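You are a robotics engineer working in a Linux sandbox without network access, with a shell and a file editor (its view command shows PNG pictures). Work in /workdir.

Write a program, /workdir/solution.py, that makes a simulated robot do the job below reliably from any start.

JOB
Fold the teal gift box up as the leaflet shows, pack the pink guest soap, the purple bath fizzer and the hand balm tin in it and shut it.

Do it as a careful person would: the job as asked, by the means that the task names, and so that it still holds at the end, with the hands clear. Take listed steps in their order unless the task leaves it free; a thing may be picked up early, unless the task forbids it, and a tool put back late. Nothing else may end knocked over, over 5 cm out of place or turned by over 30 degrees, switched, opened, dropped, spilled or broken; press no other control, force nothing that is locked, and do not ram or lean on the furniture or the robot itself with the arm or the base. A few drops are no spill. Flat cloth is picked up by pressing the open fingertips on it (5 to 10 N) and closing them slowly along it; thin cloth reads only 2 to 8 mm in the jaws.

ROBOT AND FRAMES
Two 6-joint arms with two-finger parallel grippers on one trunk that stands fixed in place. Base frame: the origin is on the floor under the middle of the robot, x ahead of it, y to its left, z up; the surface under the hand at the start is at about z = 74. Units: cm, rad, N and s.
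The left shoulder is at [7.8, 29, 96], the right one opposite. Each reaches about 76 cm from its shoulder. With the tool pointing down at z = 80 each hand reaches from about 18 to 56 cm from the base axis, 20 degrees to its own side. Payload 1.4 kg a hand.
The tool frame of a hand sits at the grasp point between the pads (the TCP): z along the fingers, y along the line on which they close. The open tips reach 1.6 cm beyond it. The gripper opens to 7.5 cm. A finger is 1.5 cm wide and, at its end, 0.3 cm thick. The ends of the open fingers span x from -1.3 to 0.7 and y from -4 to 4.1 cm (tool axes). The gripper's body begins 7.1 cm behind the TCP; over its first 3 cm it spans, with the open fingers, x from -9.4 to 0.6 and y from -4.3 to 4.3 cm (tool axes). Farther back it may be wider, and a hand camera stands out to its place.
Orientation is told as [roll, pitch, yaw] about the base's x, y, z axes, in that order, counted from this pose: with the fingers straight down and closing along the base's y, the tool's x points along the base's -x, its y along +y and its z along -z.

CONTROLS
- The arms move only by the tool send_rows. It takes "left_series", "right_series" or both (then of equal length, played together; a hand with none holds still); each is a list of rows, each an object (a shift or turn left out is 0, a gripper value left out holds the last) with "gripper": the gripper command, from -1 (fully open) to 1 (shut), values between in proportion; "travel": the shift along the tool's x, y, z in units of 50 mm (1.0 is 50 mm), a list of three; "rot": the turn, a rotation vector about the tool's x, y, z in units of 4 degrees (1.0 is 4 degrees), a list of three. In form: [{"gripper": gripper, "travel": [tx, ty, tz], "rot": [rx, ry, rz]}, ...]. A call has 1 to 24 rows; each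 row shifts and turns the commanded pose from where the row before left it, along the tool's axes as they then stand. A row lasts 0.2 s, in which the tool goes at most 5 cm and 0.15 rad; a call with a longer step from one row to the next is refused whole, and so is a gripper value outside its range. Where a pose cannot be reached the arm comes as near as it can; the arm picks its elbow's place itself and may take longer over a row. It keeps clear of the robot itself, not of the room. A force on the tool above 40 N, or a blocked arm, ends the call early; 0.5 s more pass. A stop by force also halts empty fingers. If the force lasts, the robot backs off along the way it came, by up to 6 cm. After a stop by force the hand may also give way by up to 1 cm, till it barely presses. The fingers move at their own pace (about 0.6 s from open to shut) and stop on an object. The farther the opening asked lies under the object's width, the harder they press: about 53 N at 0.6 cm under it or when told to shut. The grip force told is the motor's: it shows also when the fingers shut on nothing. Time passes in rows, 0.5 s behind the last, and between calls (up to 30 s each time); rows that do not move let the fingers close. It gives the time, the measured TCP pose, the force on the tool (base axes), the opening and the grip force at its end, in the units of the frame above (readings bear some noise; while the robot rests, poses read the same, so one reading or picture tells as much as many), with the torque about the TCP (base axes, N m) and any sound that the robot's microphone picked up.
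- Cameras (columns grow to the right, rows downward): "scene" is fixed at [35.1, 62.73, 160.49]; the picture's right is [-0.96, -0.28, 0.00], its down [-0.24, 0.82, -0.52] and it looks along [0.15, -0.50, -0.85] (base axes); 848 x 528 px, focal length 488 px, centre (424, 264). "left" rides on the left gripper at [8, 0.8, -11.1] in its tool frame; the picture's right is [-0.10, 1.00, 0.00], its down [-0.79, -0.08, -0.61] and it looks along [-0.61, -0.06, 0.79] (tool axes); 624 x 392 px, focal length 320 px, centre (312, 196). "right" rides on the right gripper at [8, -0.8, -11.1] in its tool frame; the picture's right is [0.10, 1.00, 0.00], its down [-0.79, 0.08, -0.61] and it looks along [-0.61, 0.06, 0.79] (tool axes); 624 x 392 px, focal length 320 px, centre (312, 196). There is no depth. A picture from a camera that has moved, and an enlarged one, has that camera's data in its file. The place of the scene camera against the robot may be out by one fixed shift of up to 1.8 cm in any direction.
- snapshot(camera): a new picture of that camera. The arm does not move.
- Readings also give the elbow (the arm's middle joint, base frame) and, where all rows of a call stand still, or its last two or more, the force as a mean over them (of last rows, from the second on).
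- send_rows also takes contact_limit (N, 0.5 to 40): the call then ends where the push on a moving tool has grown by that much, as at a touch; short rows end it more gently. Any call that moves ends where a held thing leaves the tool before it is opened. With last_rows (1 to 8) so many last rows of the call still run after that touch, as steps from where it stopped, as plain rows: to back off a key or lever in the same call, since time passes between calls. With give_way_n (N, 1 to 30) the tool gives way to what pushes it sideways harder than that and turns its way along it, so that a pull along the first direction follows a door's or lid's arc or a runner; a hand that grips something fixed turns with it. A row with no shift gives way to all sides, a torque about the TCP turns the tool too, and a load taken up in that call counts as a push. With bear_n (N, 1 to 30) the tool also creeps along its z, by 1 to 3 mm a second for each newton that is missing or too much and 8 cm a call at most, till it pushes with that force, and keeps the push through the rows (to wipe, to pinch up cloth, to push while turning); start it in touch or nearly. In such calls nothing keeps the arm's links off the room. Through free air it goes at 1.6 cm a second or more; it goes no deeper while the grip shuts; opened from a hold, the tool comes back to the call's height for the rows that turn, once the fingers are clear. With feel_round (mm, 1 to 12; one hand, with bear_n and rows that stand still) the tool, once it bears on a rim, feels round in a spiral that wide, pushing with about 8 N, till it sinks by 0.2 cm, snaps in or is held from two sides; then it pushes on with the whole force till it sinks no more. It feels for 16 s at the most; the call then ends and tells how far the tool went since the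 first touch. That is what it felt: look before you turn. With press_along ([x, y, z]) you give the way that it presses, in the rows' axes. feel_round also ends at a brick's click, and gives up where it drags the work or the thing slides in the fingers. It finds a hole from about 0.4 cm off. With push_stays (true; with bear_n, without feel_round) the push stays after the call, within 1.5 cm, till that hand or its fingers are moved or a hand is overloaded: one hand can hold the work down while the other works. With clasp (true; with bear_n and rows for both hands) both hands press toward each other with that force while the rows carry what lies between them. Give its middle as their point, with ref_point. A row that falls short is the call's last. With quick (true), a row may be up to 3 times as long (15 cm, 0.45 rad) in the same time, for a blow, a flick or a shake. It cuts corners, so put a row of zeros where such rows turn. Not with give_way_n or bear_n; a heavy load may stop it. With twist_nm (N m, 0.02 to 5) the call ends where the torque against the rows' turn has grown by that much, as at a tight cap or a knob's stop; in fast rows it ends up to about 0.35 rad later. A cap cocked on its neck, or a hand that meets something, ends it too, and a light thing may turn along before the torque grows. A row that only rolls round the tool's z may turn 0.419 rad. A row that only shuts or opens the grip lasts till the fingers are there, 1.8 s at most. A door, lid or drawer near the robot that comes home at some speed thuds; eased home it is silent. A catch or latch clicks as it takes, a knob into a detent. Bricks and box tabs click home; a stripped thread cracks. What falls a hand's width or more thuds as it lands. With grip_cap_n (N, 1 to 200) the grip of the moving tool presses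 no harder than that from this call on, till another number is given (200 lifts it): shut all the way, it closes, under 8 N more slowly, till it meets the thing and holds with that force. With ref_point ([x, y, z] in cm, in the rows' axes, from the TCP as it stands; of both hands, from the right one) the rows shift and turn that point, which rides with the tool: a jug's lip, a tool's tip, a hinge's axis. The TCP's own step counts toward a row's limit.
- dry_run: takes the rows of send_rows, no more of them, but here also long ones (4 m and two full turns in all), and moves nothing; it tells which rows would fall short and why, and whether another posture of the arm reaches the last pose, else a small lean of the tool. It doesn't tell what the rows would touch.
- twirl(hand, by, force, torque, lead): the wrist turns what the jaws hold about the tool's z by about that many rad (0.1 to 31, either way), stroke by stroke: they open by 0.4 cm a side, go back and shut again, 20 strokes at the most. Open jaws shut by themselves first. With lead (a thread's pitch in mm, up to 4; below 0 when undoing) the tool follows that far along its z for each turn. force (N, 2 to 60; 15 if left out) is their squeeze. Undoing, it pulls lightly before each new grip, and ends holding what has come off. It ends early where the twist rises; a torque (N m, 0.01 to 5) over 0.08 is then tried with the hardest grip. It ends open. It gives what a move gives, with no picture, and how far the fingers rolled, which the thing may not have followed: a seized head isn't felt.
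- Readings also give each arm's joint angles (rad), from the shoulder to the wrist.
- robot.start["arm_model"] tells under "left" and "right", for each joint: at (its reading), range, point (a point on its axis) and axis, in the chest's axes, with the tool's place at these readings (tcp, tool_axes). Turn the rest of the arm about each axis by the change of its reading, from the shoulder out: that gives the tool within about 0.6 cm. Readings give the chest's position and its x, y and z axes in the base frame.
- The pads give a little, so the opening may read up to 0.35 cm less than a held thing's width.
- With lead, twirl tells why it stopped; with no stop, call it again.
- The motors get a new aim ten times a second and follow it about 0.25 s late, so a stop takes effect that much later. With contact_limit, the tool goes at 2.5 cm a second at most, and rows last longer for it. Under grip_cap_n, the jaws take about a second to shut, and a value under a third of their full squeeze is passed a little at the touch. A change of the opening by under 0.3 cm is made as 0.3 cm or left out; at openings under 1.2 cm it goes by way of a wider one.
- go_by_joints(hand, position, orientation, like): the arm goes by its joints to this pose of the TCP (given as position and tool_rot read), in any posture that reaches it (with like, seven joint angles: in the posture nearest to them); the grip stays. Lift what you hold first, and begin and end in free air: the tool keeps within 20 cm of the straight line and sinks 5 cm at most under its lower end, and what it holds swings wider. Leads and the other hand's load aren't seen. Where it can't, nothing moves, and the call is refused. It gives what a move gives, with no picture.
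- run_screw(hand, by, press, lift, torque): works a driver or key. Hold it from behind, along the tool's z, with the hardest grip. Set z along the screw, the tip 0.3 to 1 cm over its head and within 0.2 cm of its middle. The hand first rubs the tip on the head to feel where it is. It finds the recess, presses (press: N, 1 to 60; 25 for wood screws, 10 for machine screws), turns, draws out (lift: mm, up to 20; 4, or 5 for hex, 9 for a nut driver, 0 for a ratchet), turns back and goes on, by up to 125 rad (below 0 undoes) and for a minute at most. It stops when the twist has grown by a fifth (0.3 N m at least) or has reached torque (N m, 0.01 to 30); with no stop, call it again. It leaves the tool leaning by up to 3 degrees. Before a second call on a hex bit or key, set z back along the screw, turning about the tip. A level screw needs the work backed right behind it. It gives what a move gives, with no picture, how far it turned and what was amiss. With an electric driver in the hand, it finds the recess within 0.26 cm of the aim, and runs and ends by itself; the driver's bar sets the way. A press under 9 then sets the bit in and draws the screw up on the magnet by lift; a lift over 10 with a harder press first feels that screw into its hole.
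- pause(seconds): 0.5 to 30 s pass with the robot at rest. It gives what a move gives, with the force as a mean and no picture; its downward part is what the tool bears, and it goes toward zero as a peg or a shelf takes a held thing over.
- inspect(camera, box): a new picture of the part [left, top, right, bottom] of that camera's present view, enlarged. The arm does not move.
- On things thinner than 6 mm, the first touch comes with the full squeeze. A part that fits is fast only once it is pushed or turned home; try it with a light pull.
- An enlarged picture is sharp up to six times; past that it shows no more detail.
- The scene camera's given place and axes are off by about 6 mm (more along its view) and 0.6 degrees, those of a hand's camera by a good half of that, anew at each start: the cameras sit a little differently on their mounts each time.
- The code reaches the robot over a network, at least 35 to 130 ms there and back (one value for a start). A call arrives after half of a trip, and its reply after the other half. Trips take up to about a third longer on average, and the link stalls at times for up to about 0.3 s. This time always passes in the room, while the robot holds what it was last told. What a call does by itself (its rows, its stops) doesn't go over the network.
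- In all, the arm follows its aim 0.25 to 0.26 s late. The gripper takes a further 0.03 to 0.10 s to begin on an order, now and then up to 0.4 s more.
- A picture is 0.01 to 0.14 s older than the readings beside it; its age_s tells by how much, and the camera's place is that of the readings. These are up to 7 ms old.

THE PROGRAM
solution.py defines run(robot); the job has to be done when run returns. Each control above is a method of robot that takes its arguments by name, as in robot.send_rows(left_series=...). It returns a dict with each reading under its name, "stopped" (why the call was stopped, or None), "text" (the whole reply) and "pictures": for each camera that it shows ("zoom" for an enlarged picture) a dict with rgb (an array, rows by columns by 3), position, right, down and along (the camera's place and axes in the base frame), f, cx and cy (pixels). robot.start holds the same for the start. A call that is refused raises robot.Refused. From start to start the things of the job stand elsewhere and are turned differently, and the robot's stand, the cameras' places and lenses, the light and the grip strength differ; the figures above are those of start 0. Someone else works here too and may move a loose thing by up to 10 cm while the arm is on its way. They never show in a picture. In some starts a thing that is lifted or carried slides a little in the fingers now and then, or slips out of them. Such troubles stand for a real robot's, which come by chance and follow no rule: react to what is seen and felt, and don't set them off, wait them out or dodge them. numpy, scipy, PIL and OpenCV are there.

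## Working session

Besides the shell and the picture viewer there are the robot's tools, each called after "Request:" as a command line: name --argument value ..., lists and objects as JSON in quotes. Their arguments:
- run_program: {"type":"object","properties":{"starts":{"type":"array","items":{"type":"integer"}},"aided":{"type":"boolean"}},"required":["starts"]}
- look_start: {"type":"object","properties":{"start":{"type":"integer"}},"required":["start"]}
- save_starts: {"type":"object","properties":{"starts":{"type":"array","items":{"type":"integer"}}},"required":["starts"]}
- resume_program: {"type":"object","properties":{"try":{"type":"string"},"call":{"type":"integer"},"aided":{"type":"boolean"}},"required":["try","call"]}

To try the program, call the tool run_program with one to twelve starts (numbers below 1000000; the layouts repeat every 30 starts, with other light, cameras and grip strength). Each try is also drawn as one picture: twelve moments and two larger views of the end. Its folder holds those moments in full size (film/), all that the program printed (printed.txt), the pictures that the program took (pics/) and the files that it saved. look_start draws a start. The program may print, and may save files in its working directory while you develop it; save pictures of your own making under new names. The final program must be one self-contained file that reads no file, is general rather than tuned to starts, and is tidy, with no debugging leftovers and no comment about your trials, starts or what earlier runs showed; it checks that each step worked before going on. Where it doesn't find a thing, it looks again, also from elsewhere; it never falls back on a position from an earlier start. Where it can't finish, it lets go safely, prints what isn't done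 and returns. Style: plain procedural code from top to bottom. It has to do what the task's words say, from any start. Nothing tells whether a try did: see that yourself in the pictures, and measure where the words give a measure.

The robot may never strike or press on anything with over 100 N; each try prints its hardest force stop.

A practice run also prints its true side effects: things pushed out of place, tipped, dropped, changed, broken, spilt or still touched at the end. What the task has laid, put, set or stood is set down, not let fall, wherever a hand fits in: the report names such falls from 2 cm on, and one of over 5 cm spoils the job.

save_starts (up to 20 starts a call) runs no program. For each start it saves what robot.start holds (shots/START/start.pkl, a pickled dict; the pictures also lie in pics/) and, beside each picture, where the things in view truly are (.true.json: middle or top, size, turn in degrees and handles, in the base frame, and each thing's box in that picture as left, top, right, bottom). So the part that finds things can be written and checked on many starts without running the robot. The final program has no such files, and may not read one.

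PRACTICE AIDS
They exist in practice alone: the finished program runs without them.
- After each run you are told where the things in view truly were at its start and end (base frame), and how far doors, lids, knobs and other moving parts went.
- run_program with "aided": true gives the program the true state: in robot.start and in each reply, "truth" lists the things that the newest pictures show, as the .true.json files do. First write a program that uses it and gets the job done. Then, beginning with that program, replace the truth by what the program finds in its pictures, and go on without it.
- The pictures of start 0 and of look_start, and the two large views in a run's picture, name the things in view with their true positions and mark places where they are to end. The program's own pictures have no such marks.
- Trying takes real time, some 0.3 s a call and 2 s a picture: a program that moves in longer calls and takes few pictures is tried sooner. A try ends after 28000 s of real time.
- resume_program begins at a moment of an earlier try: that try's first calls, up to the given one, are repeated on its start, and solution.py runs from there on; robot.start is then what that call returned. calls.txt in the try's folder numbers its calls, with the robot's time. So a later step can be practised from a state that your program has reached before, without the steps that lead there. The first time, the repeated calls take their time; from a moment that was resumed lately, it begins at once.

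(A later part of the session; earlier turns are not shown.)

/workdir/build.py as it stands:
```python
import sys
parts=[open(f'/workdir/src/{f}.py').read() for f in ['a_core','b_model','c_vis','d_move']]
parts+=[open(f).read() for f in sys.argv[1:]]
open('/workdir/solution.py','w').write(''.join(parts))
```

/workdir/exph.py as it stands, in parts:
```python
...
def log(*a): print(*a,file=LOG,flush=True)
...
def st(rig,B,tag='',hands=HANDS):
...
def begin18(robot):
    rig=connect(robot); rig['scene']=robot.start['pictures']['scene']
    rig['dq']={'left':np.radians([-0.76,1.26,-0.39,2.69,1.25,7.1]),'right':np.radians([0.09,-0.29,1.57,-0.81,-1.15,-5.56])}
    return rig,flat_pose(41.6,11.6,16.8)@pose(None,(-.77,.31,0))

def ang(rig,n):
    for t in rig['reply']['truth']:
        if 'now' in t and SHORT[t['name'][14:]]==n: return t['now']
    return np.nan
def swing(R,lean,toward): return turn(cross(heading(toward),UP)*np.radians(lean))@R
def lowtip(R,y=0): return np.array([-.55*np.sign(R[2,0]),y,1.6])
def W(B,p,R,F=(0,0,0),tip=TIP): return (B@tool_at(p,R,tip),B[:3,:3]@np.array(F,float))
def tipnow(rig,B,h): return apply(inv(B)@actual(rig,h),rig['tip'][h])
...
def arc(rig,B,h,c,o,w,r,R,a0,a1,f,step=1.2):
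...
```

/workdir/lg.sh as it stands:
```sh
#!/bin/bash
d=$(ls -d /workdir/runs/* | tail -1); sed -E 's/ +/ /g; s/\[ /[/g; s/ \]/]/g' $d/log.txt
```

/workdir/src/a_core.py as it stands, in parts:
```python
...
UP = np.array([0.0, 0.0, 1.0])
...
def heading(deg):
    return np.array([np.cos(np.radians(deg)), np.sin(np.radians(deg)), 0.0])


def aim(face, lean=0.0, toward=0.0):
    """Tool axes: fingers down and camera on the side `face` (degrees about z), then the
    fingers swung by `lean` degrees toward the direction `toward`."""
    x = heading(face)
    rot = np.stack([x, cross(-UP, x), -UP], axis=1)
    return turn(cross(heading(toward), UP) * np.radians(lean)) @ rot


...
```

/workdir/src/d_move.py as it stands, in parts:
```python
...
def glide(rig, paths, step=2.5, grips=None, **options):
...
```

```bash
cd /workdir && cat > exp.py <<'EOF'

def run(robot):
    rig,B=begin18(robot)
    glide(rig,{'left':[W(B,(12,14,16),aim(110))],'right':[W(B,(-3,-10,16),aim(240))]},4,{'left':4,'right':0})
    robot.snapshot(camera='scene')
    h='right'; R=swing(aim(270,20,90),30,0); tip=rig['tip'][h]=lowtip(R)
    glide(rig,{h:[W(B,(-1,0,8),R,tip=tip),W(B,(-1,0,1.5),R,tip=tip)]},3)
    glide(rig,{h:[W(B,(-1,0,.3),R,tip=tip),W(B,(-1,0,.3),R,(0,0,-20),tip)]},.8); st(rig,B,'press',[h])
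    h='left'; o=heading(0); L=5.25; push=9
    R=swing(aim(90,22,270),8,180); c=np.array([9.65,3,.13])
    tip=rig['tip'][h]=lowtip(R,2*np.sign(R[:,1]@o))
    V=lambda p,F=(0,0,0): W(B,p,R,F,tip)
    glide(rig,{h:[V(c+o*(L+1)+UP*6),V(c+o*(L+1)+UP*1)]},3)
    glide(rig,{h:[V(c+o*(L+1)-UP*.13),V(c+o*(L+1)-UP*.13,(0,0,-3))]},1)
    z0=tipnow(rig,B,h)[2]
    p=c+o*(L-2.2); p[2]=z0
    glide(rig,{h:[V(p,-2*UP)]},.6); st(rig,B,'slide',[h])
    p=tipnow(rig,B,h)
    glide(rig,{h:[V(p,-push*o-2*UP)]},.8); st(rig,B,'in',[h])
    p=tipnow(rig,B,h); c=p-o*L
    for a in (0,4,8,12,16,20,25,30,40,50):
        t=np.radians(a); d=o*np.cos(t)+UP*np.sin(t); n=UP*np.cos(t)-o*np.sin(t)
        glide(rig,{h:[V(c+d*L,n*min(4,1+a/6)-d*push)]},.4); st(rig,B,f'up{a}',[h])
        if tipnow(rig,B,h)[0]<(c+d*L)[0]-2.5: return
    q=tipnow(rig,B,h)
    glide(rig,{h:[V(q),V(c+o*L+UP*1.5),V(c+o*(L+1)+UP*.4)]},1); st(rig,B,'off',[])
    R=swing(aim(90,22,270),15,180); c=c+UP*.13
    glide(rig,{h:[V(c+o*(L+1)+UP*.2),V(c+o*4.1+UP*.2)]},1); st(rig,B,'under',[h])
    a=10
    for amax in (40,70,90,105,120,135,135):
        arc(rig,B,h,c,o,UP,4.1,R,a,amax,3)
        a=amax
        if amax<90: continue
        a=amax-60
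        arc(rig,B,h,c,o,UP,4.1,R,amax,a,0)
    rig['reply']=robot.pause(seconds=5); st(rig,B,'wait',[])
    robot.snapshot(camera='left')
EOF
python3 build.py exph.py exp.py
```

```text
(no output)
```

Request:
run_program --starts '[18]' --aided true

```text
start 18: the program crashed; ended at 0 s after 1 calls; force stops 0; side effects: none; picture: runs/016_start18/film.png
truly, at the start (base frame, cm): teal gift box middle [41.6, 11.6, 74.1], turned 17.0 degrees; pink guest soap middle [29.4, -14.4, 75.2], turned -113.0 degrees; teal gift box inside top [41.5, 11.8, 74.3], turned 17.0 degrees; purple bath fizzer middle [48.6, -14.2, 75.1], turned 37.0 degrees; hand balm tin middle [52.4, -26.2, 75.0], turned 71.0 degrees; teal gift box left side middle [29.8, 8.0, 74.1], turned to 0.0 degrees (shut 90.0, open 0.0); teal gift box left front ear middle [32.9, -2.3, 74.1], turned to -0.0 degrees (shut 90.0, open 0.0); teal gift box left back ear middle [26.7, 18.3, 74.1], turned to 0.0 degrees (shut 90.0, open 0.0); teal gift box front wall middle [44.7, 1.2, 74.1], turned to -0.0 degrees (shut 90.0, open 0.0); teal gift box back wall middle [38.4, 22.0, 74.1], turned to -0.0 degrees (shut 90.0, open 0.0); teal gift box wall top middle [45.6, -1.6, 74.1], turned to -0.0 degrees (shut 90.0, open 0.0); teal gift box left lid wing middle [24.5, 28.9, 74.1], turned to 0.0 degrees (shut 90.0, open 0.0); teal gift box inner wall middle [46.4, -4.4, 74.1], turned to -0.0 degrees (shut 90.0, open 0.0); teal gift box lid middle [35.4, 31.8, 74.1], turned to 0.0 degrees (shut 90.0, open 0.0); teal gift box right side middle [53.3, 15.2, 74.1], turned to 0.0 degrees (shut 90.0, open 0.0); teal gift box right front ear middle [56.5, 4.9, 74.1], turned to -0.0 degrees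 (shut 90.0, open 0.0)
truly, at the end (base frame, cm): teal gift box middle [41.6, 11.6, 74.1], turned 17.0 degrees; pink guest soap middle [29.4, -14.4, 75.2], turned -113.0 degrees; teal gift box inside top [41.5, 11.8, 74.3], turned 17.0 degrees; purple bath fizzer middle [48.6, -14.2, 75.1], turned 37.0 degrees; hand balm tin middle [52.4, -26.2, 75.0], turned 71.0 degrees; teal gift box left side middle [29.8, 8.0, 74.1], turned to 0.0 degrees (shut 90.0, open 0.0); teal gift box left front ear middle [32.9, -2.3, 74.1], turned to -0.0 degrees (shut 90.0, open 0.0); teal gift box left back ear middle [26.7, 18.3, 74.1], turned to 0.0 degrees (shut 90.0, open 0.0); teal gift box front wall middle [44.7, 1.2, 74.1], turned to -0.0 degrees (shut 90.0, open 0.0); teal gift box back wall middle [38.4, 22.0, 74.1], turned to -0.0 degrees (shut 90.0, open 0.0); teal gift box wall top middle [45.6, -1.6, 74.1], turned to -0.0 degrees (shut 90.0, open 0.0); teal gift box left lid wing middle [24.5, 28.9, 74.1], turned to 0.0 degrees (shut 90.0, open 0.0); teal gift box inner wall middle [46.4, -4.4, 74.1], turned to -0.0 degrees (shut 90.0, open 0.0); teal gift box lid middle [35.4, 31.8, 74.1], turned to 0.0 degrees (shut 90.0, open 0.0); teal gift box right side middle [53.3, 15.2, 74.1], turned to 0.0 degrees (shut 90.0, open 0.0); teal gift box right front ear middle [56.5, 4.9, 74.1], turned to -0.0 degrees (shut 90.0, open 0.0)
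truly, parts that move: teal gift box left side turns from 90 (shut) to 0 (open) degrees: 0 at the start, 0 to 0 on the way, 0 at the end; teal gift box left front ear turns from 90 (shut) to 0 (open) degrees: -0 at the start, -0 to -0 on the way, -0 at the end; teal gift box left back ear turns from 90 (shut) to 0 (open) degrees: 0 at the start, 0 to 0 on the way, 0 at the end; teal gift box front wall turns from 90 (shut) to 0 (open) degrees: -0 at the start, -0 to -0 on the way, -0 at the end; teal gift box back wall turns from 90 (shut) to 0 (open) degrees: -0 at the start, -0 to -0 on the way, -0 at the end; teal gift box wall top turns from 90 (shut) to 0 (open) degrees: -0 at the start, -0 to -0 on the way, -0 at the end; teal gift box left lid wing turns from 90 (shut) to 0 (open) degrees: 0 at the start, 0 to 0 on the way, 0 at the end; teal gift box inner wall turns from 90 (shut) to 0 (open) degrees: -0 at the start, -0 to -0 on the way, -0 at the end
MISS right 1.8 [ 0.78  1.19  0.22  1.51  1.57 -0.56]
Traceback (most recent call last):
  File "solution.py", line 469, in run
    glide(rig,{'left':[W(B,(12,14,16),aim(110))],'right':[W(B,(-3,-10,16),aim(240))]},4,{'left':4,'right':0})
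    ~~~~~^^^^^^^^^^^^^^^^^^^^^^^^^^^^^^^^^^^^^^^^^^^^^^^^^^^^^^^^^^^^^^^^^^^^^^^^^^^^^^^^^^^^^^^^^^^^^^^^^^^^
  File "solution.py", line 387, in glide
    return send(rig, rows, grips, **options)
  File "solution.py", line 361, in send
    rig["reply"] = rig["robot"].send_rows(**series, **options)
                   ~~~~~~~~~~~~~~~~~~~~~~^^^^^^^^^^^^^^^^^^^^^
Refused: row 14 steps farther than a row can; nothing moved
```

```bash
cd /workdir && ./lg.sh | sed 's/box\[0.67 -0.28 0.1\] 17 t0//'
```

```text
(no output)
```

Request:
run_program --starts '[18]' --aided true

```text
start 18: the program ran to its end; ended at 20 s after 16 calls; force stops 0; side effects: wb box is still touched; picture: runs/017_start18/film.png
truly, at the start (base frame, cm): teal gift box middle [41.6, 11.6, 74.1], turned 17.0 degrees; pink guest soap middle [29.4, -14.4, 75.2], turned -113.0 degrees; teal gift box inside top [41.5, 11.8, 74.3], turned 17.0 degrees; purple bath fizzer middle [48.6, -14.2, 75.1], turned 37.0 degrees; hand balm tin middle [52.4, -26.2, 75.0], turned 71.0 degrees; teal gift box left side middle [29.8, 8.0, 74.1], turned to 0.0 degrees (shut 90.0, open 0.0); teal gift box left front ear middle [32.9, -2.3, 74.1], turned to -0.0 degrees (shut 90.0, open 0.0); teal gift box left back ear middle [26.7, 18.3, 74.1], turned to 0.0 degrees (shut 90.0, open 0.0); teal gift box front wall middle [44.7, 1.2, 74.1], turned to -0.0 degrees (shut 90.0, open 0.0); teal gift box back wall middle [38.4, 22.0, 74.1], turned to -0.0 degrees (shut 90.0, open 0.0); teal gift box wall top middle [45.6, -1.6, 74.1], turned to -0.0 degrees (shut 90.0, open 0.0); teal gift box left lid wing middle [24.5, 28.9, 74.1], turned to 0.0 degrees (shut 90.0, open 0.0); teal gift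 box inner wall middle [46.4, -4.4, 74.1], turned to -0.0 degrees (shut 90.0, open 0.0); teal gift box lid middle [35.4, 31.8, 74.1], turned to 0.0 degrees (shut 90.0, open 0.0); teal gift box right side middle [53.3, 15.2, 74.1], turned to 0.0 degrees (shut 90.0, open 0.0); teal gift box right front ear middle [56.5, 4.9, 74.1], turned to -0.0 degrees (shut 90.0, open 0.0)
truly, at the end (base frame, cm): teal gift box middle [41.3, 11.6, 74.1], turned 17.0 degrees; pink guest soap middle [29.4, -14.4, 75.2], turned -113.0 degrees; teal gift box inside top [41.3, 11.7, 74.3], turned 17.0 degrees; purple bath fizzer middle [48.6, -14.2, 75.1], turned 37.0 degrees; hand balm tin middle [52.4, -26.2, 75.0], turned 71.0 degrees; teal gift box right side middle [53.1, 15.2, 74.2], turned to 0.0 degrees (shut 90.0, open 0.0); teal gift box back wall middle [38.1, 21.9, 74.1], turned to 0.0 degrees (shut 90.0, open 0.0); teal gift box right back ear middle [49.9, 25.5, 74.2], turned to 0.0 degrees (shut 90.0, open 0.0); teal gift box left side middle [29.6, 7.9, 74.2], turned to 0.0 degrees (shut 90.0, open 0.0); teal gift box front wall middle [44.6, 1.2, 74.2], turned to 0.1 degrees (shut 90.0, open 0.0); teal gift box wall top middle [45.5, -1.6, 74.2], turned to 0.0 degrees (shut 90.0, open 0.0); teal gift box left back ear middle [26.4, 18.2, 74.2], turned to 0.0 degrees (shut 90.0, open 0.0); teal gift box left front ear middle [32.8, -2.3, 74.2], turned to 0.0 degrees (shut 90.0, open 0.0); teal gift box right front ear middle [56.3, 5.0, 74.2], turned to 0.0 degrees (shut 90.0, open 0.0); teal gift box inner wall middle [46.3, -4.4, 74.2], turned to -0.0 degrees (shut 90.0, open 0.0); teal gift box lid middle [35.1, 31.8, 74.1], turned to -0.0 degrees (shut 90.0, open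 0.0)
truly, parts that move: teal gift box left side turns from 90 (shut) to 0 (open) degrees: 0 at the start, 0 to 0 on the way, 0 at the end; teal gift box left front ear turns from 90 (shut) to 0 (open) degrees: -0 at the start, -0 to -0 on the way, 0 at the end; teal gift box left back ear turns from 90 (shut) to 0 (open) degrees: 0 at the start, 0 to 0 on the way, 0 at the end; teal gift box front wall turns from 90 (shut) to 0 (open) degrees: -0 at the start, -0 to 0.1 on the way, 0.1 at the end; teal gift box back wall turns from 90 (shut) to 0 (open) degrees: -0 at the start, -0 to -0 on the way, 0 at the end; teal gift box wall top turns from 90 (shut) to 0 (open) degrees: -0 at the start, -0 to -0 on the way, 0 at the end; teal gift box left lid wing turns from 90 (shut) to 0 (open) degrees: 0 at the start, 0 to 0 on the way, 0 at the end; teal gift box inner wall turns from 90 (shut) to 0 (open) degrees: -0 at the start, -0 to -0 on the way, -0 at the end
```

```bash
cd /workdir && ./lg.sh | sed 's/box\[0.67 -0.28 0.1\] 17 t0//'
```

```text
8 press R[-1.99 -0.17 -0.45] F[0.8 -0.2 -19.8]  
every row is in reach ['stopped', 'text', 'every row is in reach', 'truth', 'pictures'] [31.21 1.88 66.42] [38.48, 10.85, 75.33]
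13 slide L[14.61 3.14 -0.52] F[-2.3 0. -0.7]  
14 in L[14.2 3.07 -0.67] F[-8.8 -0.1 -1.4]  
15 up0 L[14.27 3.03 -0.54] F[-9.3 -0.1 0.8]  
16 up4 L[14.27 3.06 -0.48] F[-9.6 0.1 2.]  side+=1.0
17 up8 L[14.24 3.02 -0.09] F[-10.2 0.5 2.2]  side+=4.8
18 up12 L[14.11 3.06 0.26] F[-9.8 0.6 1.7]  side+=9.4
18 up16 L[14.16 3.01 0.38] F[-10.3 0.8 2.6]  side+=9.4
19 up20 L[14.1 3.03 0.6] F[-10.6 0.9 2.6]  side+=11.9
20 up25 L[6.04 4.54 0.56] F[-1.4 -0.4 0.7] box[0.48 -0.22 0.1] 17 t0 
```

```bash
cd /workdir && cat > exp.py <<'EOF'

def run(robot):
    rig,B=begin18(robot)
    glide(rig,{'left':[W(B,(12,14,14),aim(110,20,300))],'right':[W(B,(-3,-10,14),aim(240,20,40))]},4,{'left':7.5,'right':0})
    robot.snapshot(camera='scene')
    h='right'; R=swing(aim(270,20,90),30,0); tip=rig['tip'][h]=lowtip(R)
    glide(rig,{h:[W(B,(-2,1,8),R,tip=tip),W(B,(-2,1,1.5),R,tip=tip)]},3)
    glide(rig,{h:[W(B,(-2,1,.3),R,tip=tip),W(B,(-2,1,.3),R,(0,0,-20),tip)]},.8); log(rig['reply']['right_force'])
    h='left'; o=heading(0); L=5.25; push=5; A=lambda: ang(rig,'side+')
    for pre,lx,ly,land in ((0,4,20,2),(0,4,20,9),(1,4,20,2),(1,4,10,2),(1,8,20,2),(1,15,20,2),(1,6,35,2),(2,8,20,2),(2,15,20,2),(2,25,20,2)):
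        R=swing(aim(90,ly,270),lx,180); c=np.array([9.65,3,.13])
        tip=rig['tip'][h]=lowtip(R,3.75*np.sign(R[:,1]@o))
        V=lambda p,F=(0,0,0): W(B,p,R,F,tip)
        glide(rig,{h:[V(c+o*(L-.7)+UP*1.5),V(c+o*(L-.7),-2*UP),V(c+o*(L-.7)+UP*1.5)]},1.5)
        s=f'pre{pre} lx{lx} ly{ly} land{land}: flat {A()}'
        for k in range(2 if pre else 1):
            R0=R
            if pre==2 and k==0: R=swing(aim(90,ly,270),6,180)
            glide(rig,{h:[V(c+o*(L+1)+UP*.7),V(c+o*(L+1)-UP*.4),V(c+o*(L+1)-UP*.4,(0,0,-2))]},1)
            z0=tipnow(rig,B,h)[2]
            p=c+o*(L-2.2); p[2]=z0
            glide(rig,{h:[V(p,-2*UP)]},.8)
            p=tipnow(rig,B,h); s+=f' | at {p[0]:.2f},{p[2]:.2f} {A()}'
            if land>2: glide(rig,{h:[V(p,-land*UP-3*o)]},.8)
            glide(rig,{h:[V(p,-push*o-1.5*UP)]},.8)
            p=tipnow(rig,B,h); cc=p-o*L
            for a in ((3,) if pre and k==0 else (5,8,11)):
                t=np.radians(a); d=o*np.cos(t)+UP*np.sin(t); n=UP*np.cos(t)-o*np.sin(t)
                glide(rig,{h:[V(cc+d*L,n*(1.3+a*.31)-d*push)]},.4); s+=f' up {A()}'
                if tipnow(rig,B,h)[0]<p[0]-1.5: break
            else:
                if pre==2 or k==1 or not pre: glide(rig,{h:[V(p+UP*.12,-o*2)]},.4); s+=f' dn {A()}'
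                q=tipnow(rig,B,h)
                glide(rig,{h:[V(q+o*1)]},.4); s+=f' off {A()}'
            R=R0
        log(s)
EOF
python3 build.py exph.py exp.py
```

```text
(no output)
```

Request:
run_program --starts '[18]' --aided true

```text
start 18: the program ran to its end; ended at 175 s after 132 calls; force stops 0; side effects: wb box is still touched; wb box right side is still touched; picture: runs/018_start18/film.png
truly, at the start (base frame, cm): teal gift box middle [41.6, 11.6, 74.1], turned 17.0 degrees; pink guest soap middle [29.4, -14.4, 75.2], turned -113.0 degrees; teal gift box inside top [41.5, 11.8, 74.3], turned 17.0 degrees; purple bath fizzer middle [48.6, -14.2, 75.1], turned 37.0 degrees; hand balm tin middle [52.4, -26.2, 75.0], turned 71.0 degrees; teal gift box left side middle [29.8, 8.0, 74.1], turned to 0.0 degrees (shut 90.0, open 0.0); teal gift box left front ear middle [32.9, -2.3, 74.1], turned to -0.0 degrees (shut 90.0, open 0.0); teal gift box left back ear middle [26.7, 18.3, 74.1], turned to 0.0 degrees (shut 90.0, open 0.0); teal gift box front wall middle [44.7, 1.2, 74.1], turned to -0.0 degrees (shut 90.0, open 0.0); teal gift box back wall middle [38.4, 22.0, 74.1], turned to -0.0 degrees (shut 90.0, open 0.0); teal gift box wall top middle [45.6, -1.6, 74.1], turned to -0.0 degrees (shut 90.0, open 0.0); teal gift box left lid wing middle [24.5, 28.9, 74.1], turned to 0.0 degrees (shut 90.0, open 0.0); teal gift box inner wall middle [46.4, -4.4, 74.1], turned to -0.0 degrees (shut 90.0, open 0.0); teal gift box lid middle [35.4, 31.8, 74.1], turned to 0.0 degrees (shut 90.0, open 0.0); teal gift box right side middle [53.3, 15.2, 74.1], turned to 0.0 degrees (shut 90.0, open 0.0); teal gift box right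 front ear middle [56.5, 4.9, 74.1], turned to -0.0 degrees (shut 90.0, open 0.0)
truly, at the end (base frame, cm): teal gift box middle [41.5, 11.6, 74.1], turned 17.0 degrees; pink guest soap middle [29.4, -14.4, 75.2], turned -113.0 degrees; teal gift box inside top [41.4, 11.8, 74.3], turned 17.0 degrees; purple bath fizzer middle [48.6, -14.2, 75.1], turned 37.0 degrees; hand balm tin middle [52.4, -26.2, 75.0], turned 71.0 degrees; teal gift box right side middle [53.3, 15.2, 74.2], turned to 0.0 degrees (shut 90.0, open 0.0); teal gift box right back ear middle [50.1, 25.5, 74.2], turned to 0.0 degrees (shut 90.0, open 0.0); teal gift box left side middle [29.7, 8.0, 74.1], turned to 0.0 degrees (shut 90.0, open 0.0); teal gift box back wall middle [38.3, 22.0, 74.1], turned to 0.0 degrees (shut 90.0, open 0.0); teal gift box front wall middle [44.7, 1.3, 74.1], turned to -0.0 degrees (shut 90.0, open 0.0); teal gift box left back ear middle [26.6, 18.3, 74.2], turned to 0.0 degrees (shut 90.0, open 0.0); teal gift box right front ear middle [56.4, 5.0, 74.2], turned to 0.0 degrees (shut 90.0, open 0.0); teal gift box left front ear middle [32.9, -2.3, 74.2], turned to -0.0 degrees (shut 90.0, open 0.0); teal gift box wall top middle [45.6, -1.6, 74.2], turned to -0.0 degrees (shut 90.0, open 0.0); teal gift box inner wall middle [46.4, -4.4, 74.2], turned to -0.0 degrees (shut 90.0, open 0.0); teal gift box right lid wing middle [45.9, 35.4, 74.2], turned to -0.0 degrees (shut 90.0, open 0.0)
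truly, parts that move: teal gift box left side turns from 90 (shut) to 0 (open) degrees: 0 at the start, 0 to 0 on the way, 0 at the end; teal gift box left front ear turns from 90 (shut) to 0 (open) degrees: -0 at the start, -0 to -0 on the way, -0 at the end; teal gift box left back ear turns from 90 (shut) to 0 (open) degrees: 0 at the start, 0 to 0 on the way, 0 at the end; teal gift box front wall turns from 90 (shut) to 0 (open) degrees: -0 at the start, -0 to -0 on the way, -0 at the end; teal gift box back wall turns from 90 (shut) to 0 (open) degrees: -0 at the start, -0 to -0 on the way, 0 at the end; teal gift box wall top turns from 90 (shut) to 0 (open) degrees: -0 at the start, -0 to -0 on the way, -0 at the end; teal gift box left lid wing turns from 90 (shut) to 0 (open) degrees: 0 at the start, 0 to 0 on the way, 0 at the end; teal gift box inner wall turns from 90 (shut) to 0 (open) degrees: -0 at the start, -0 to -0 on the way, -0 at the end
MISS left 2.6 [ 0.16  1.48  0.19  1.51  1.07 -1.09]
MISS left 3.3 [ 0.16  1.48  0.26  1.51  1.07 -1.09]
MISS left 5.0 [ 0.16  1.4   0.36  1.51  1.07 -1.09]
MISS left 5.3 [ 0.15  1.36  0.46  1.44  1.07 -1.1 ]
MISS left 4.8 [ 0.15  1.38  0.46  1.43  1.07 -1.1 ]
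MISS left 4.8 [ 0.15  1.38  0.46  1.43  1.07 -1.1 ]
MISS left 1.2 [ 0.16  1.54  0.17  1.51  1.07 -1.1 ]
MISS left 4.8 [ 0.16  1.37  0.46  1.42  1.07 -1.09]
MISS left 4.5 [ 0.16  1.35  0.5   1.4   1.07 -1.09]
MISS left 4.4 [ 0.16  1.34  0.52  1.4   1.07 -1.09]
MISS left 3.6 [ 0.16  1.34  0.55  1.38  1.07 -1.09]
MISS left 2.8 [ 0.15  1.32  0.6   1.38  1.07 -1.09]
```

```bash
cd /workdir && ./lg.sh
```

```text
[-0.9, -1.2, 19.9]
pre0 lx4 ly20 land2: flat 0.0 | at 14.65,-0.23 1.8 up 4.7 up 7.6 up 0.0
pre0 lx4 ly20 land9: flat 0.0 | at 14.63,-0.28 1.1 up 3.9 up 7.6 up 9.4 dn 2.7 off 1.2
pre1 lx4 ly20 land2: flat 1.2 | at 14.60,-0.28 3.1 up 2.4 off 1.0 | at 14.60,-0.32 2.8 up 3.7 up 6.8 up 9.5 dn 1.8 off 0.8
pre1 lx4 ly10 land2: flat 0.8 | at 14.53,-0.32 0.8 up 1.2 off 0.0 | at 14.47,-0.36 0.0 up -0.0
pre1 lx8 ly20 land2: flat -0.0 | at 14.51,-0.51 -0.0 up 1.6 off 1.2 | at 14.55,-0.47 1.2 up 4.0 up 7.6 up 9.9 dn -0.0 off -0.0
pre1 lx15 ly20 land2: flat -0.0 | at 14.55,-0.48 -0.0 up 2.7 off 1.3 | at 14.54,-0.53 1.2 up 6.1 up 8.1 up 12.3 dn 2.3 off 1.3
pre1 lx6 ly35 land2: flat -0.0 | at 14.48,-0.46 0.2 up 2.2 off 1.3 | at 14.53,-0.41 1.2 up 3.3 up 7.7 up 11.0 dn 3.1 off 1.2
pre2 lx8 ly20 land2: flat 1.2 | at 14.55,-0.46 1.1 up 2.5 dn 1.7 off 1.3 | at 14.52,-0.50 1.3 up 4.4 up 5.7 up 9.0 dn 2.7 off 1.3
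pre2 lx15 ly20 land2: flat 1.3 | at 14.50,-0.47 1.2 up 2.8 dn 2.7 off 1.3 | at 14.47,-0.57 1.3 up 4.7 up 6.7 up 12.0 dn 2.8 off 1.4
pre2 lx25 ly20 land2: flat 1.4 | at 14.52,-0.45 1.3 up 2.4 dn 2.0 off 1.3 | at 15.04,-0.34 1.2 up 6.0 up 6.4 up 12.0 dn 1.2 off 0.0
```

```bash
cd /workdir && ls && cat build.py lg.sh && wc -l src/*.py *.py && cat src/a_core.py src/b_model.py
```

```text
a.png
all.png
b.png
build.py
d2.py
d3.py
d4.py
design.py
dev.py
exp.py
exph.py
kin1.py
lg.sh
mont.py
o1.txt
o2.txt
pics
plat.py
rect.py
rect2.py
runs
shape.py
shots
solution.py
src
start0
stiff.py
tips.py
import sys
parts=[open(f'/workdir/src/{f}.py').read() for f in ['a_core','b_model','c_vis','d_move']]
parts+=[open(f).read() for f in sys.argv[1:]]
open('/workdir/solution.py','w').write(''.join(parts))
#!/bin/bash
d=$(ls -d /workdir/runs/* | tail -1); sed -E 's/ +/ /g; s/\[ /[/g; s/ \]/]/g' $d/log.txt
  136 src/a_core.py
   81 src/b_model.py
   82 src/c_vis.py
   93 src/d_move.py
    4 build.py
   29 d2.py
   47 d3.py
   10 d4.py
   77 design.py
   22 dev.py
   36 exp.py
   78 exph.py
   39 kin1.py
   13 mont.py
   11 plat.py
   24 rect.py
   17 rect2.py
   22 shape.py
  506 solution.py
   16 stiff.py
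   15 tips.py
 1358 total
import numpy as np
import cv2
from scipy.spatial.transform import Rotation

TABLE = 74.0
HANDS = ("left", "right")
TIP = np.array([0.0, 0.0, 1.6])           # middle of the shut fingertips, tool frame
UP = np.array([0.0, 0.0, 1.0])


# ---------------------------------------------------------------- geometry

def unit(v):
    v = np.asarray(v, float)
    return v / np.linalg.norm(v)


def cross(a, b):
    return np.array([a[1] * b[2] - a[2] * b[1], a[2] * b[0] - a[0] * b[2], a[0] * b[1] - a[1] * b[0]])


def turn(vec):
    """Rotation matrix of a rotation vector (rad)."""
    return cv2.Rodrigues(np.asarray(vec, float))[0]


def turn_vec(rot):
    return Rotation.from_matrix(rot).as_rotvec()


def pose(rot=None, at=(0, 0, 0)):
    T = np.eye(4)
    if rot is not None:
        T[:3, :3] = rot
    T[:3, 3] = at
    return T


def inv(T):
    return pose(T[:3, :3].T, -T[:3, :3].T @ T[:3, 3])


def apply(T, points):
    return np.asarray(points, float) @ T[:3, :3].T + T[:3, 3]


def about(point, vec):
    """Pose that turns by a rotation vector about an axis through a point."""
    rot = turn(vec)
    return pose(rot, point - rot @ point)


def flat_pose(x, y, yaw_deg):
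    return pose(turn(UP * np.radians(yaw_deg)), (x, y, TABLE))


def yaw_of(T):
    return np.degrees(np.arctan2(T[1, 0], T[0, 0]))


def wrap(deg):
    return (deg + 180.0) % 360.0 - 180.0


def blend(A, B, t):
    rot = A[:3, :3] @ turn(t * turn_vec(A[:3, :3].T @ B[:3, :3]))
    return pose(rot, A[:3, 3] + t * (B[:3, 3] - A[:3, 3]))


def heading(deg):
    return np.array([np.cos(np.radians(deg)), np.sin(np.radians(deg)), 0.0])


def aim(face, lean=0.0, toward=0.0):
    """Tool axes: fingers down and camera on the side `face` (degrees about z), then the
    fingers swung by `lean` degrees toward the direction `toward`."""
    x = heading(face)
    rot = np.stack([x, cross(-UP, x), -UP], axis=1)
    return turn(cross(heading(toward), UP) * np.radians(lean)) @ rot


def tool_at(point, rot, on_tool=TIP):
    """Tool pose that brings the point `on_tool` to `point`."""
    return pose(rot, np.asarray(point, float) - rot @ on_tool)


# ---------------------------------------------------------------- arms

def make_arm(start, hand):
    model = start["arm_model"][hand]
    used = [0, 1, 3, 4, 5, 6]
    chest = pose(np.array(start["chest axes"]).T, start["chest position"])
    u, _, vt = np.linalg.svd(np.array(model["tool_axes"]).T)
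    return {"at": np.array(model["at"])[used], "range": np.array(model["range"])[used],
            "point": apply(chest, np.array(model["point"])[used]),
            "axis": np.array([unit(chest[:3, :3] @ model["axis"][i]) for i in used]),
            "tool": chest @ pose(u @ vt, model["tcp"])}


def forward(arm, q):
    """Tool pose, and a point and the direction of each joint's axis."""
    T = np.eye(4)
    points, axes = [], []
    for p, a, d in zip(arm["point"], arm["axis"], q - arm["at"]):
        points.append(T[:3, :3] @ p + T[:3, 3])
        axes.append(T[:3, :3] @ a)
        T = T @ about(p, a * d)
    return T @ arm["tool"], np.array(points), np.array(axes)


def solve_joints(arm, goal, q):
    """Joint angles nearest to a tool pose, and by how much (cm) they miss it."""
    q = np.array(q, float)
    for _ in range(40):
        T, points, axes = forward(arm, q)
        err = np.r_[goal[:3, 3] - T[:3, 3], 15 * turn_vec(goal[:3, :3] @ T[:3, :3].T)]
        miss = np.linalg.norm(err)
        if miss < 0.02:
            break
        J = np.vstack([np.cross(axes, T[:3, 3] - points).T, 15 * axes.T])
        step = np.linalg.solve(J.T @ J + 0.5 * np.eye(6), J.T @ err)
        step *= min(1.0, 0.4 / np.abs(step).max())
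        moved = np.clip(q + step, arm["range"][:, 0] + 0.03, arm["range"][:, 1] - 0.03)
        if np.abs(moved - q).max() < 2e-4:
            break
        q = moved
    return q, miss


def read_pose(reply, hand):
    rot = Rotation.from_euler("xyz", reply[hand + "_tool_rot"]).as_matrix()
    return pose(rot @ np.diag([-1.0, 1.0, -1.0]), reply[hand + "_position"])


def read_joints(reply, hand):
    return np.array(reply[hand + "_joint angles"])[[0, 1, 3, 4, 5, 6]]


# ---------------------------------------------------------------- the blank

THICK = 0.26


def mirrored(outline):
    return [(-u, v) for u, v in reversed(outline)]


def both_halves(half):
    return half + mirrored(half)


def make_panels():
    """Each panel of the flat blank: parent, a point of its crease, the crease's direction, outline.
    Box frame: origin under the middle of the floor, u across, v toward the lid, z up."""
    panels = {"floor": (None, (0, 0), (1, 0, 0), both_halves([(9.65, -8.15), (9.65, 8.15)])),
              "front": ("floor", (0, -8.15), (-1, 0, 0), both_halves([(9.75, -13.45), (9.7, -8.15)])),
              "top": ("front", (0, -13.45), (-1, 0, 0), both_halves([(9.3, -14.2), (9.3, -13.45)])),
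              "inner": ("top", (0, -14.2), (-1, 0, 0),
                        both_halves([(3.4, -19.3), (3.8, -19.62), (6.8, -19.62), (7.2, -19.3),
                                     (9.0, -19.3), (9.3, -14.2)])),
              "back": ("floor", (0, 8.15), (1, 0, 0), both_halves([(9.6, 8.15), (9.6, 13.45)])),
              "lid": ("back", (0, 13.45), (1, 0, 0), both_halves([(9.2, 13.45), (9.2, 28.8)])),
              "flap": ("lid", (0, 28.8), (1, 0, 0), both_halves([(8.65, 28.8), (7.5, 33.25)]))}
    for s, sign in (("+", 1), ("-", -1)):
        for name, parent, at, axis, outline in (
                ("side", "floor", (9.65, 0), (0, -sign, 0), [(9.65, -7.9), (14.9, -7.9), (14.9, 7.9), (9.65, 7.9)]),
                ("front ear", "side" + s, (0, -7.9), (-1, 0, 0),
                 [(9.9, -7.9), (9.9, -13.85), (13.65, -13.85), (14.7, -11.8), (14.7, -7.9)]),
                ("back ear", "side" + s, (0, 7.9), (1, 0, 0),
                 [(14.7, 7.9), (14.7, 11.8), (13.65, 13.85), (9.9, 13.85), (9.9, 7.9)]),
                ("wing", "lid", (9.2, 0), (0, -sign, 0),
                 [(9.2, 14.1), (9.9, 14.2), (10.75, 14.65), (11.7, 15.6), (12.75, 17.25), (13.6, 19.0),
                  (13.6, 26.3), (9.2, 28.2)])):
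            panels[name + s] = (parent, (sign * at[0], at[1]), axis, outline if sign > 0 else mirrored(outline))
    return {name: {"parent": parent, "crease": np.array([*at, THICK / 2]), "axis": np.array(axis, float),
                   "outline": np.array(outline)} for name, (parent, at, axis, outline) in panels.items()}


PANELS = make_panels()
SLOTS = [np.array([(a, -7.85), (a, -7.35), (b, -7.35), (b, -7.85)]) for a, b in ((3.55, 7.15), (-7.15, -3.55))]


def panel_poses(folds):
    """Pose of each panel in the box frame, for the creases' angles (degrees)."""
    poses = {"floor": np.eye(4)}
    for name, panel in PANELS.items():
        if panel["parent"]:
            poses[name] = poses[panel["parent"]] @ about(panel["crease"], panel["axis"] * np.radians(folds.get(name, 0)))
    return poses


def inside(points, outline):
    """Which 2-D points lie in a polygon."""
    a, b = outline, np.roll(outline, -1, axis=0)
    x, y = points[:, :1], points[:, 1:2]
    slope = (b[:, 0] - a[:, 0]) / (b[:, 1] - a[:, 1] + 1e-12)
    return (((a[:, 1] > y) != (b[:, 1] > y)) & (x < a[:, 0] + slope * (y - a[:, 1]))).sum(1) % 2 == 1


def make_rim(spacing=0.6):
    """Points along all panels' outlines: panel index, place, outward normal, and whether it is a crease."""
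    index, places, normals = [], [], []
    loops = [(i, p["outline"]) for i, p in enumerate(PANELS.values())] + [(0, slot) for slot in SLOTS]
    for i, outline in loops:
        for a, b in zip(outline, np.roll(outline, -1, axis=0)):
            count = int(round(np.linalg.norm(b - a) / spacing))
            for t in (np.arange(count) + 0.5) / max(count, 1):
                index.append(i)
                places.append([*(a + t * (b - a)), THICK / 2])
                normals.append(unit([b[1] - a[1], a[0] - b[0], 0]))
    index, places, normals = np.array(index), np.array(places), np.array(normals)
    beyond = (places + 0.05 * normals)[:, :2]
    crease = np.any([inside(beyond, p["outline"]) & (index != i) for i, p in enumerate(PANELS.values())], axis=0)
    return {"panel": index, "at": places, "out": normals, "crease": crease}


RIM = make_rim()
```

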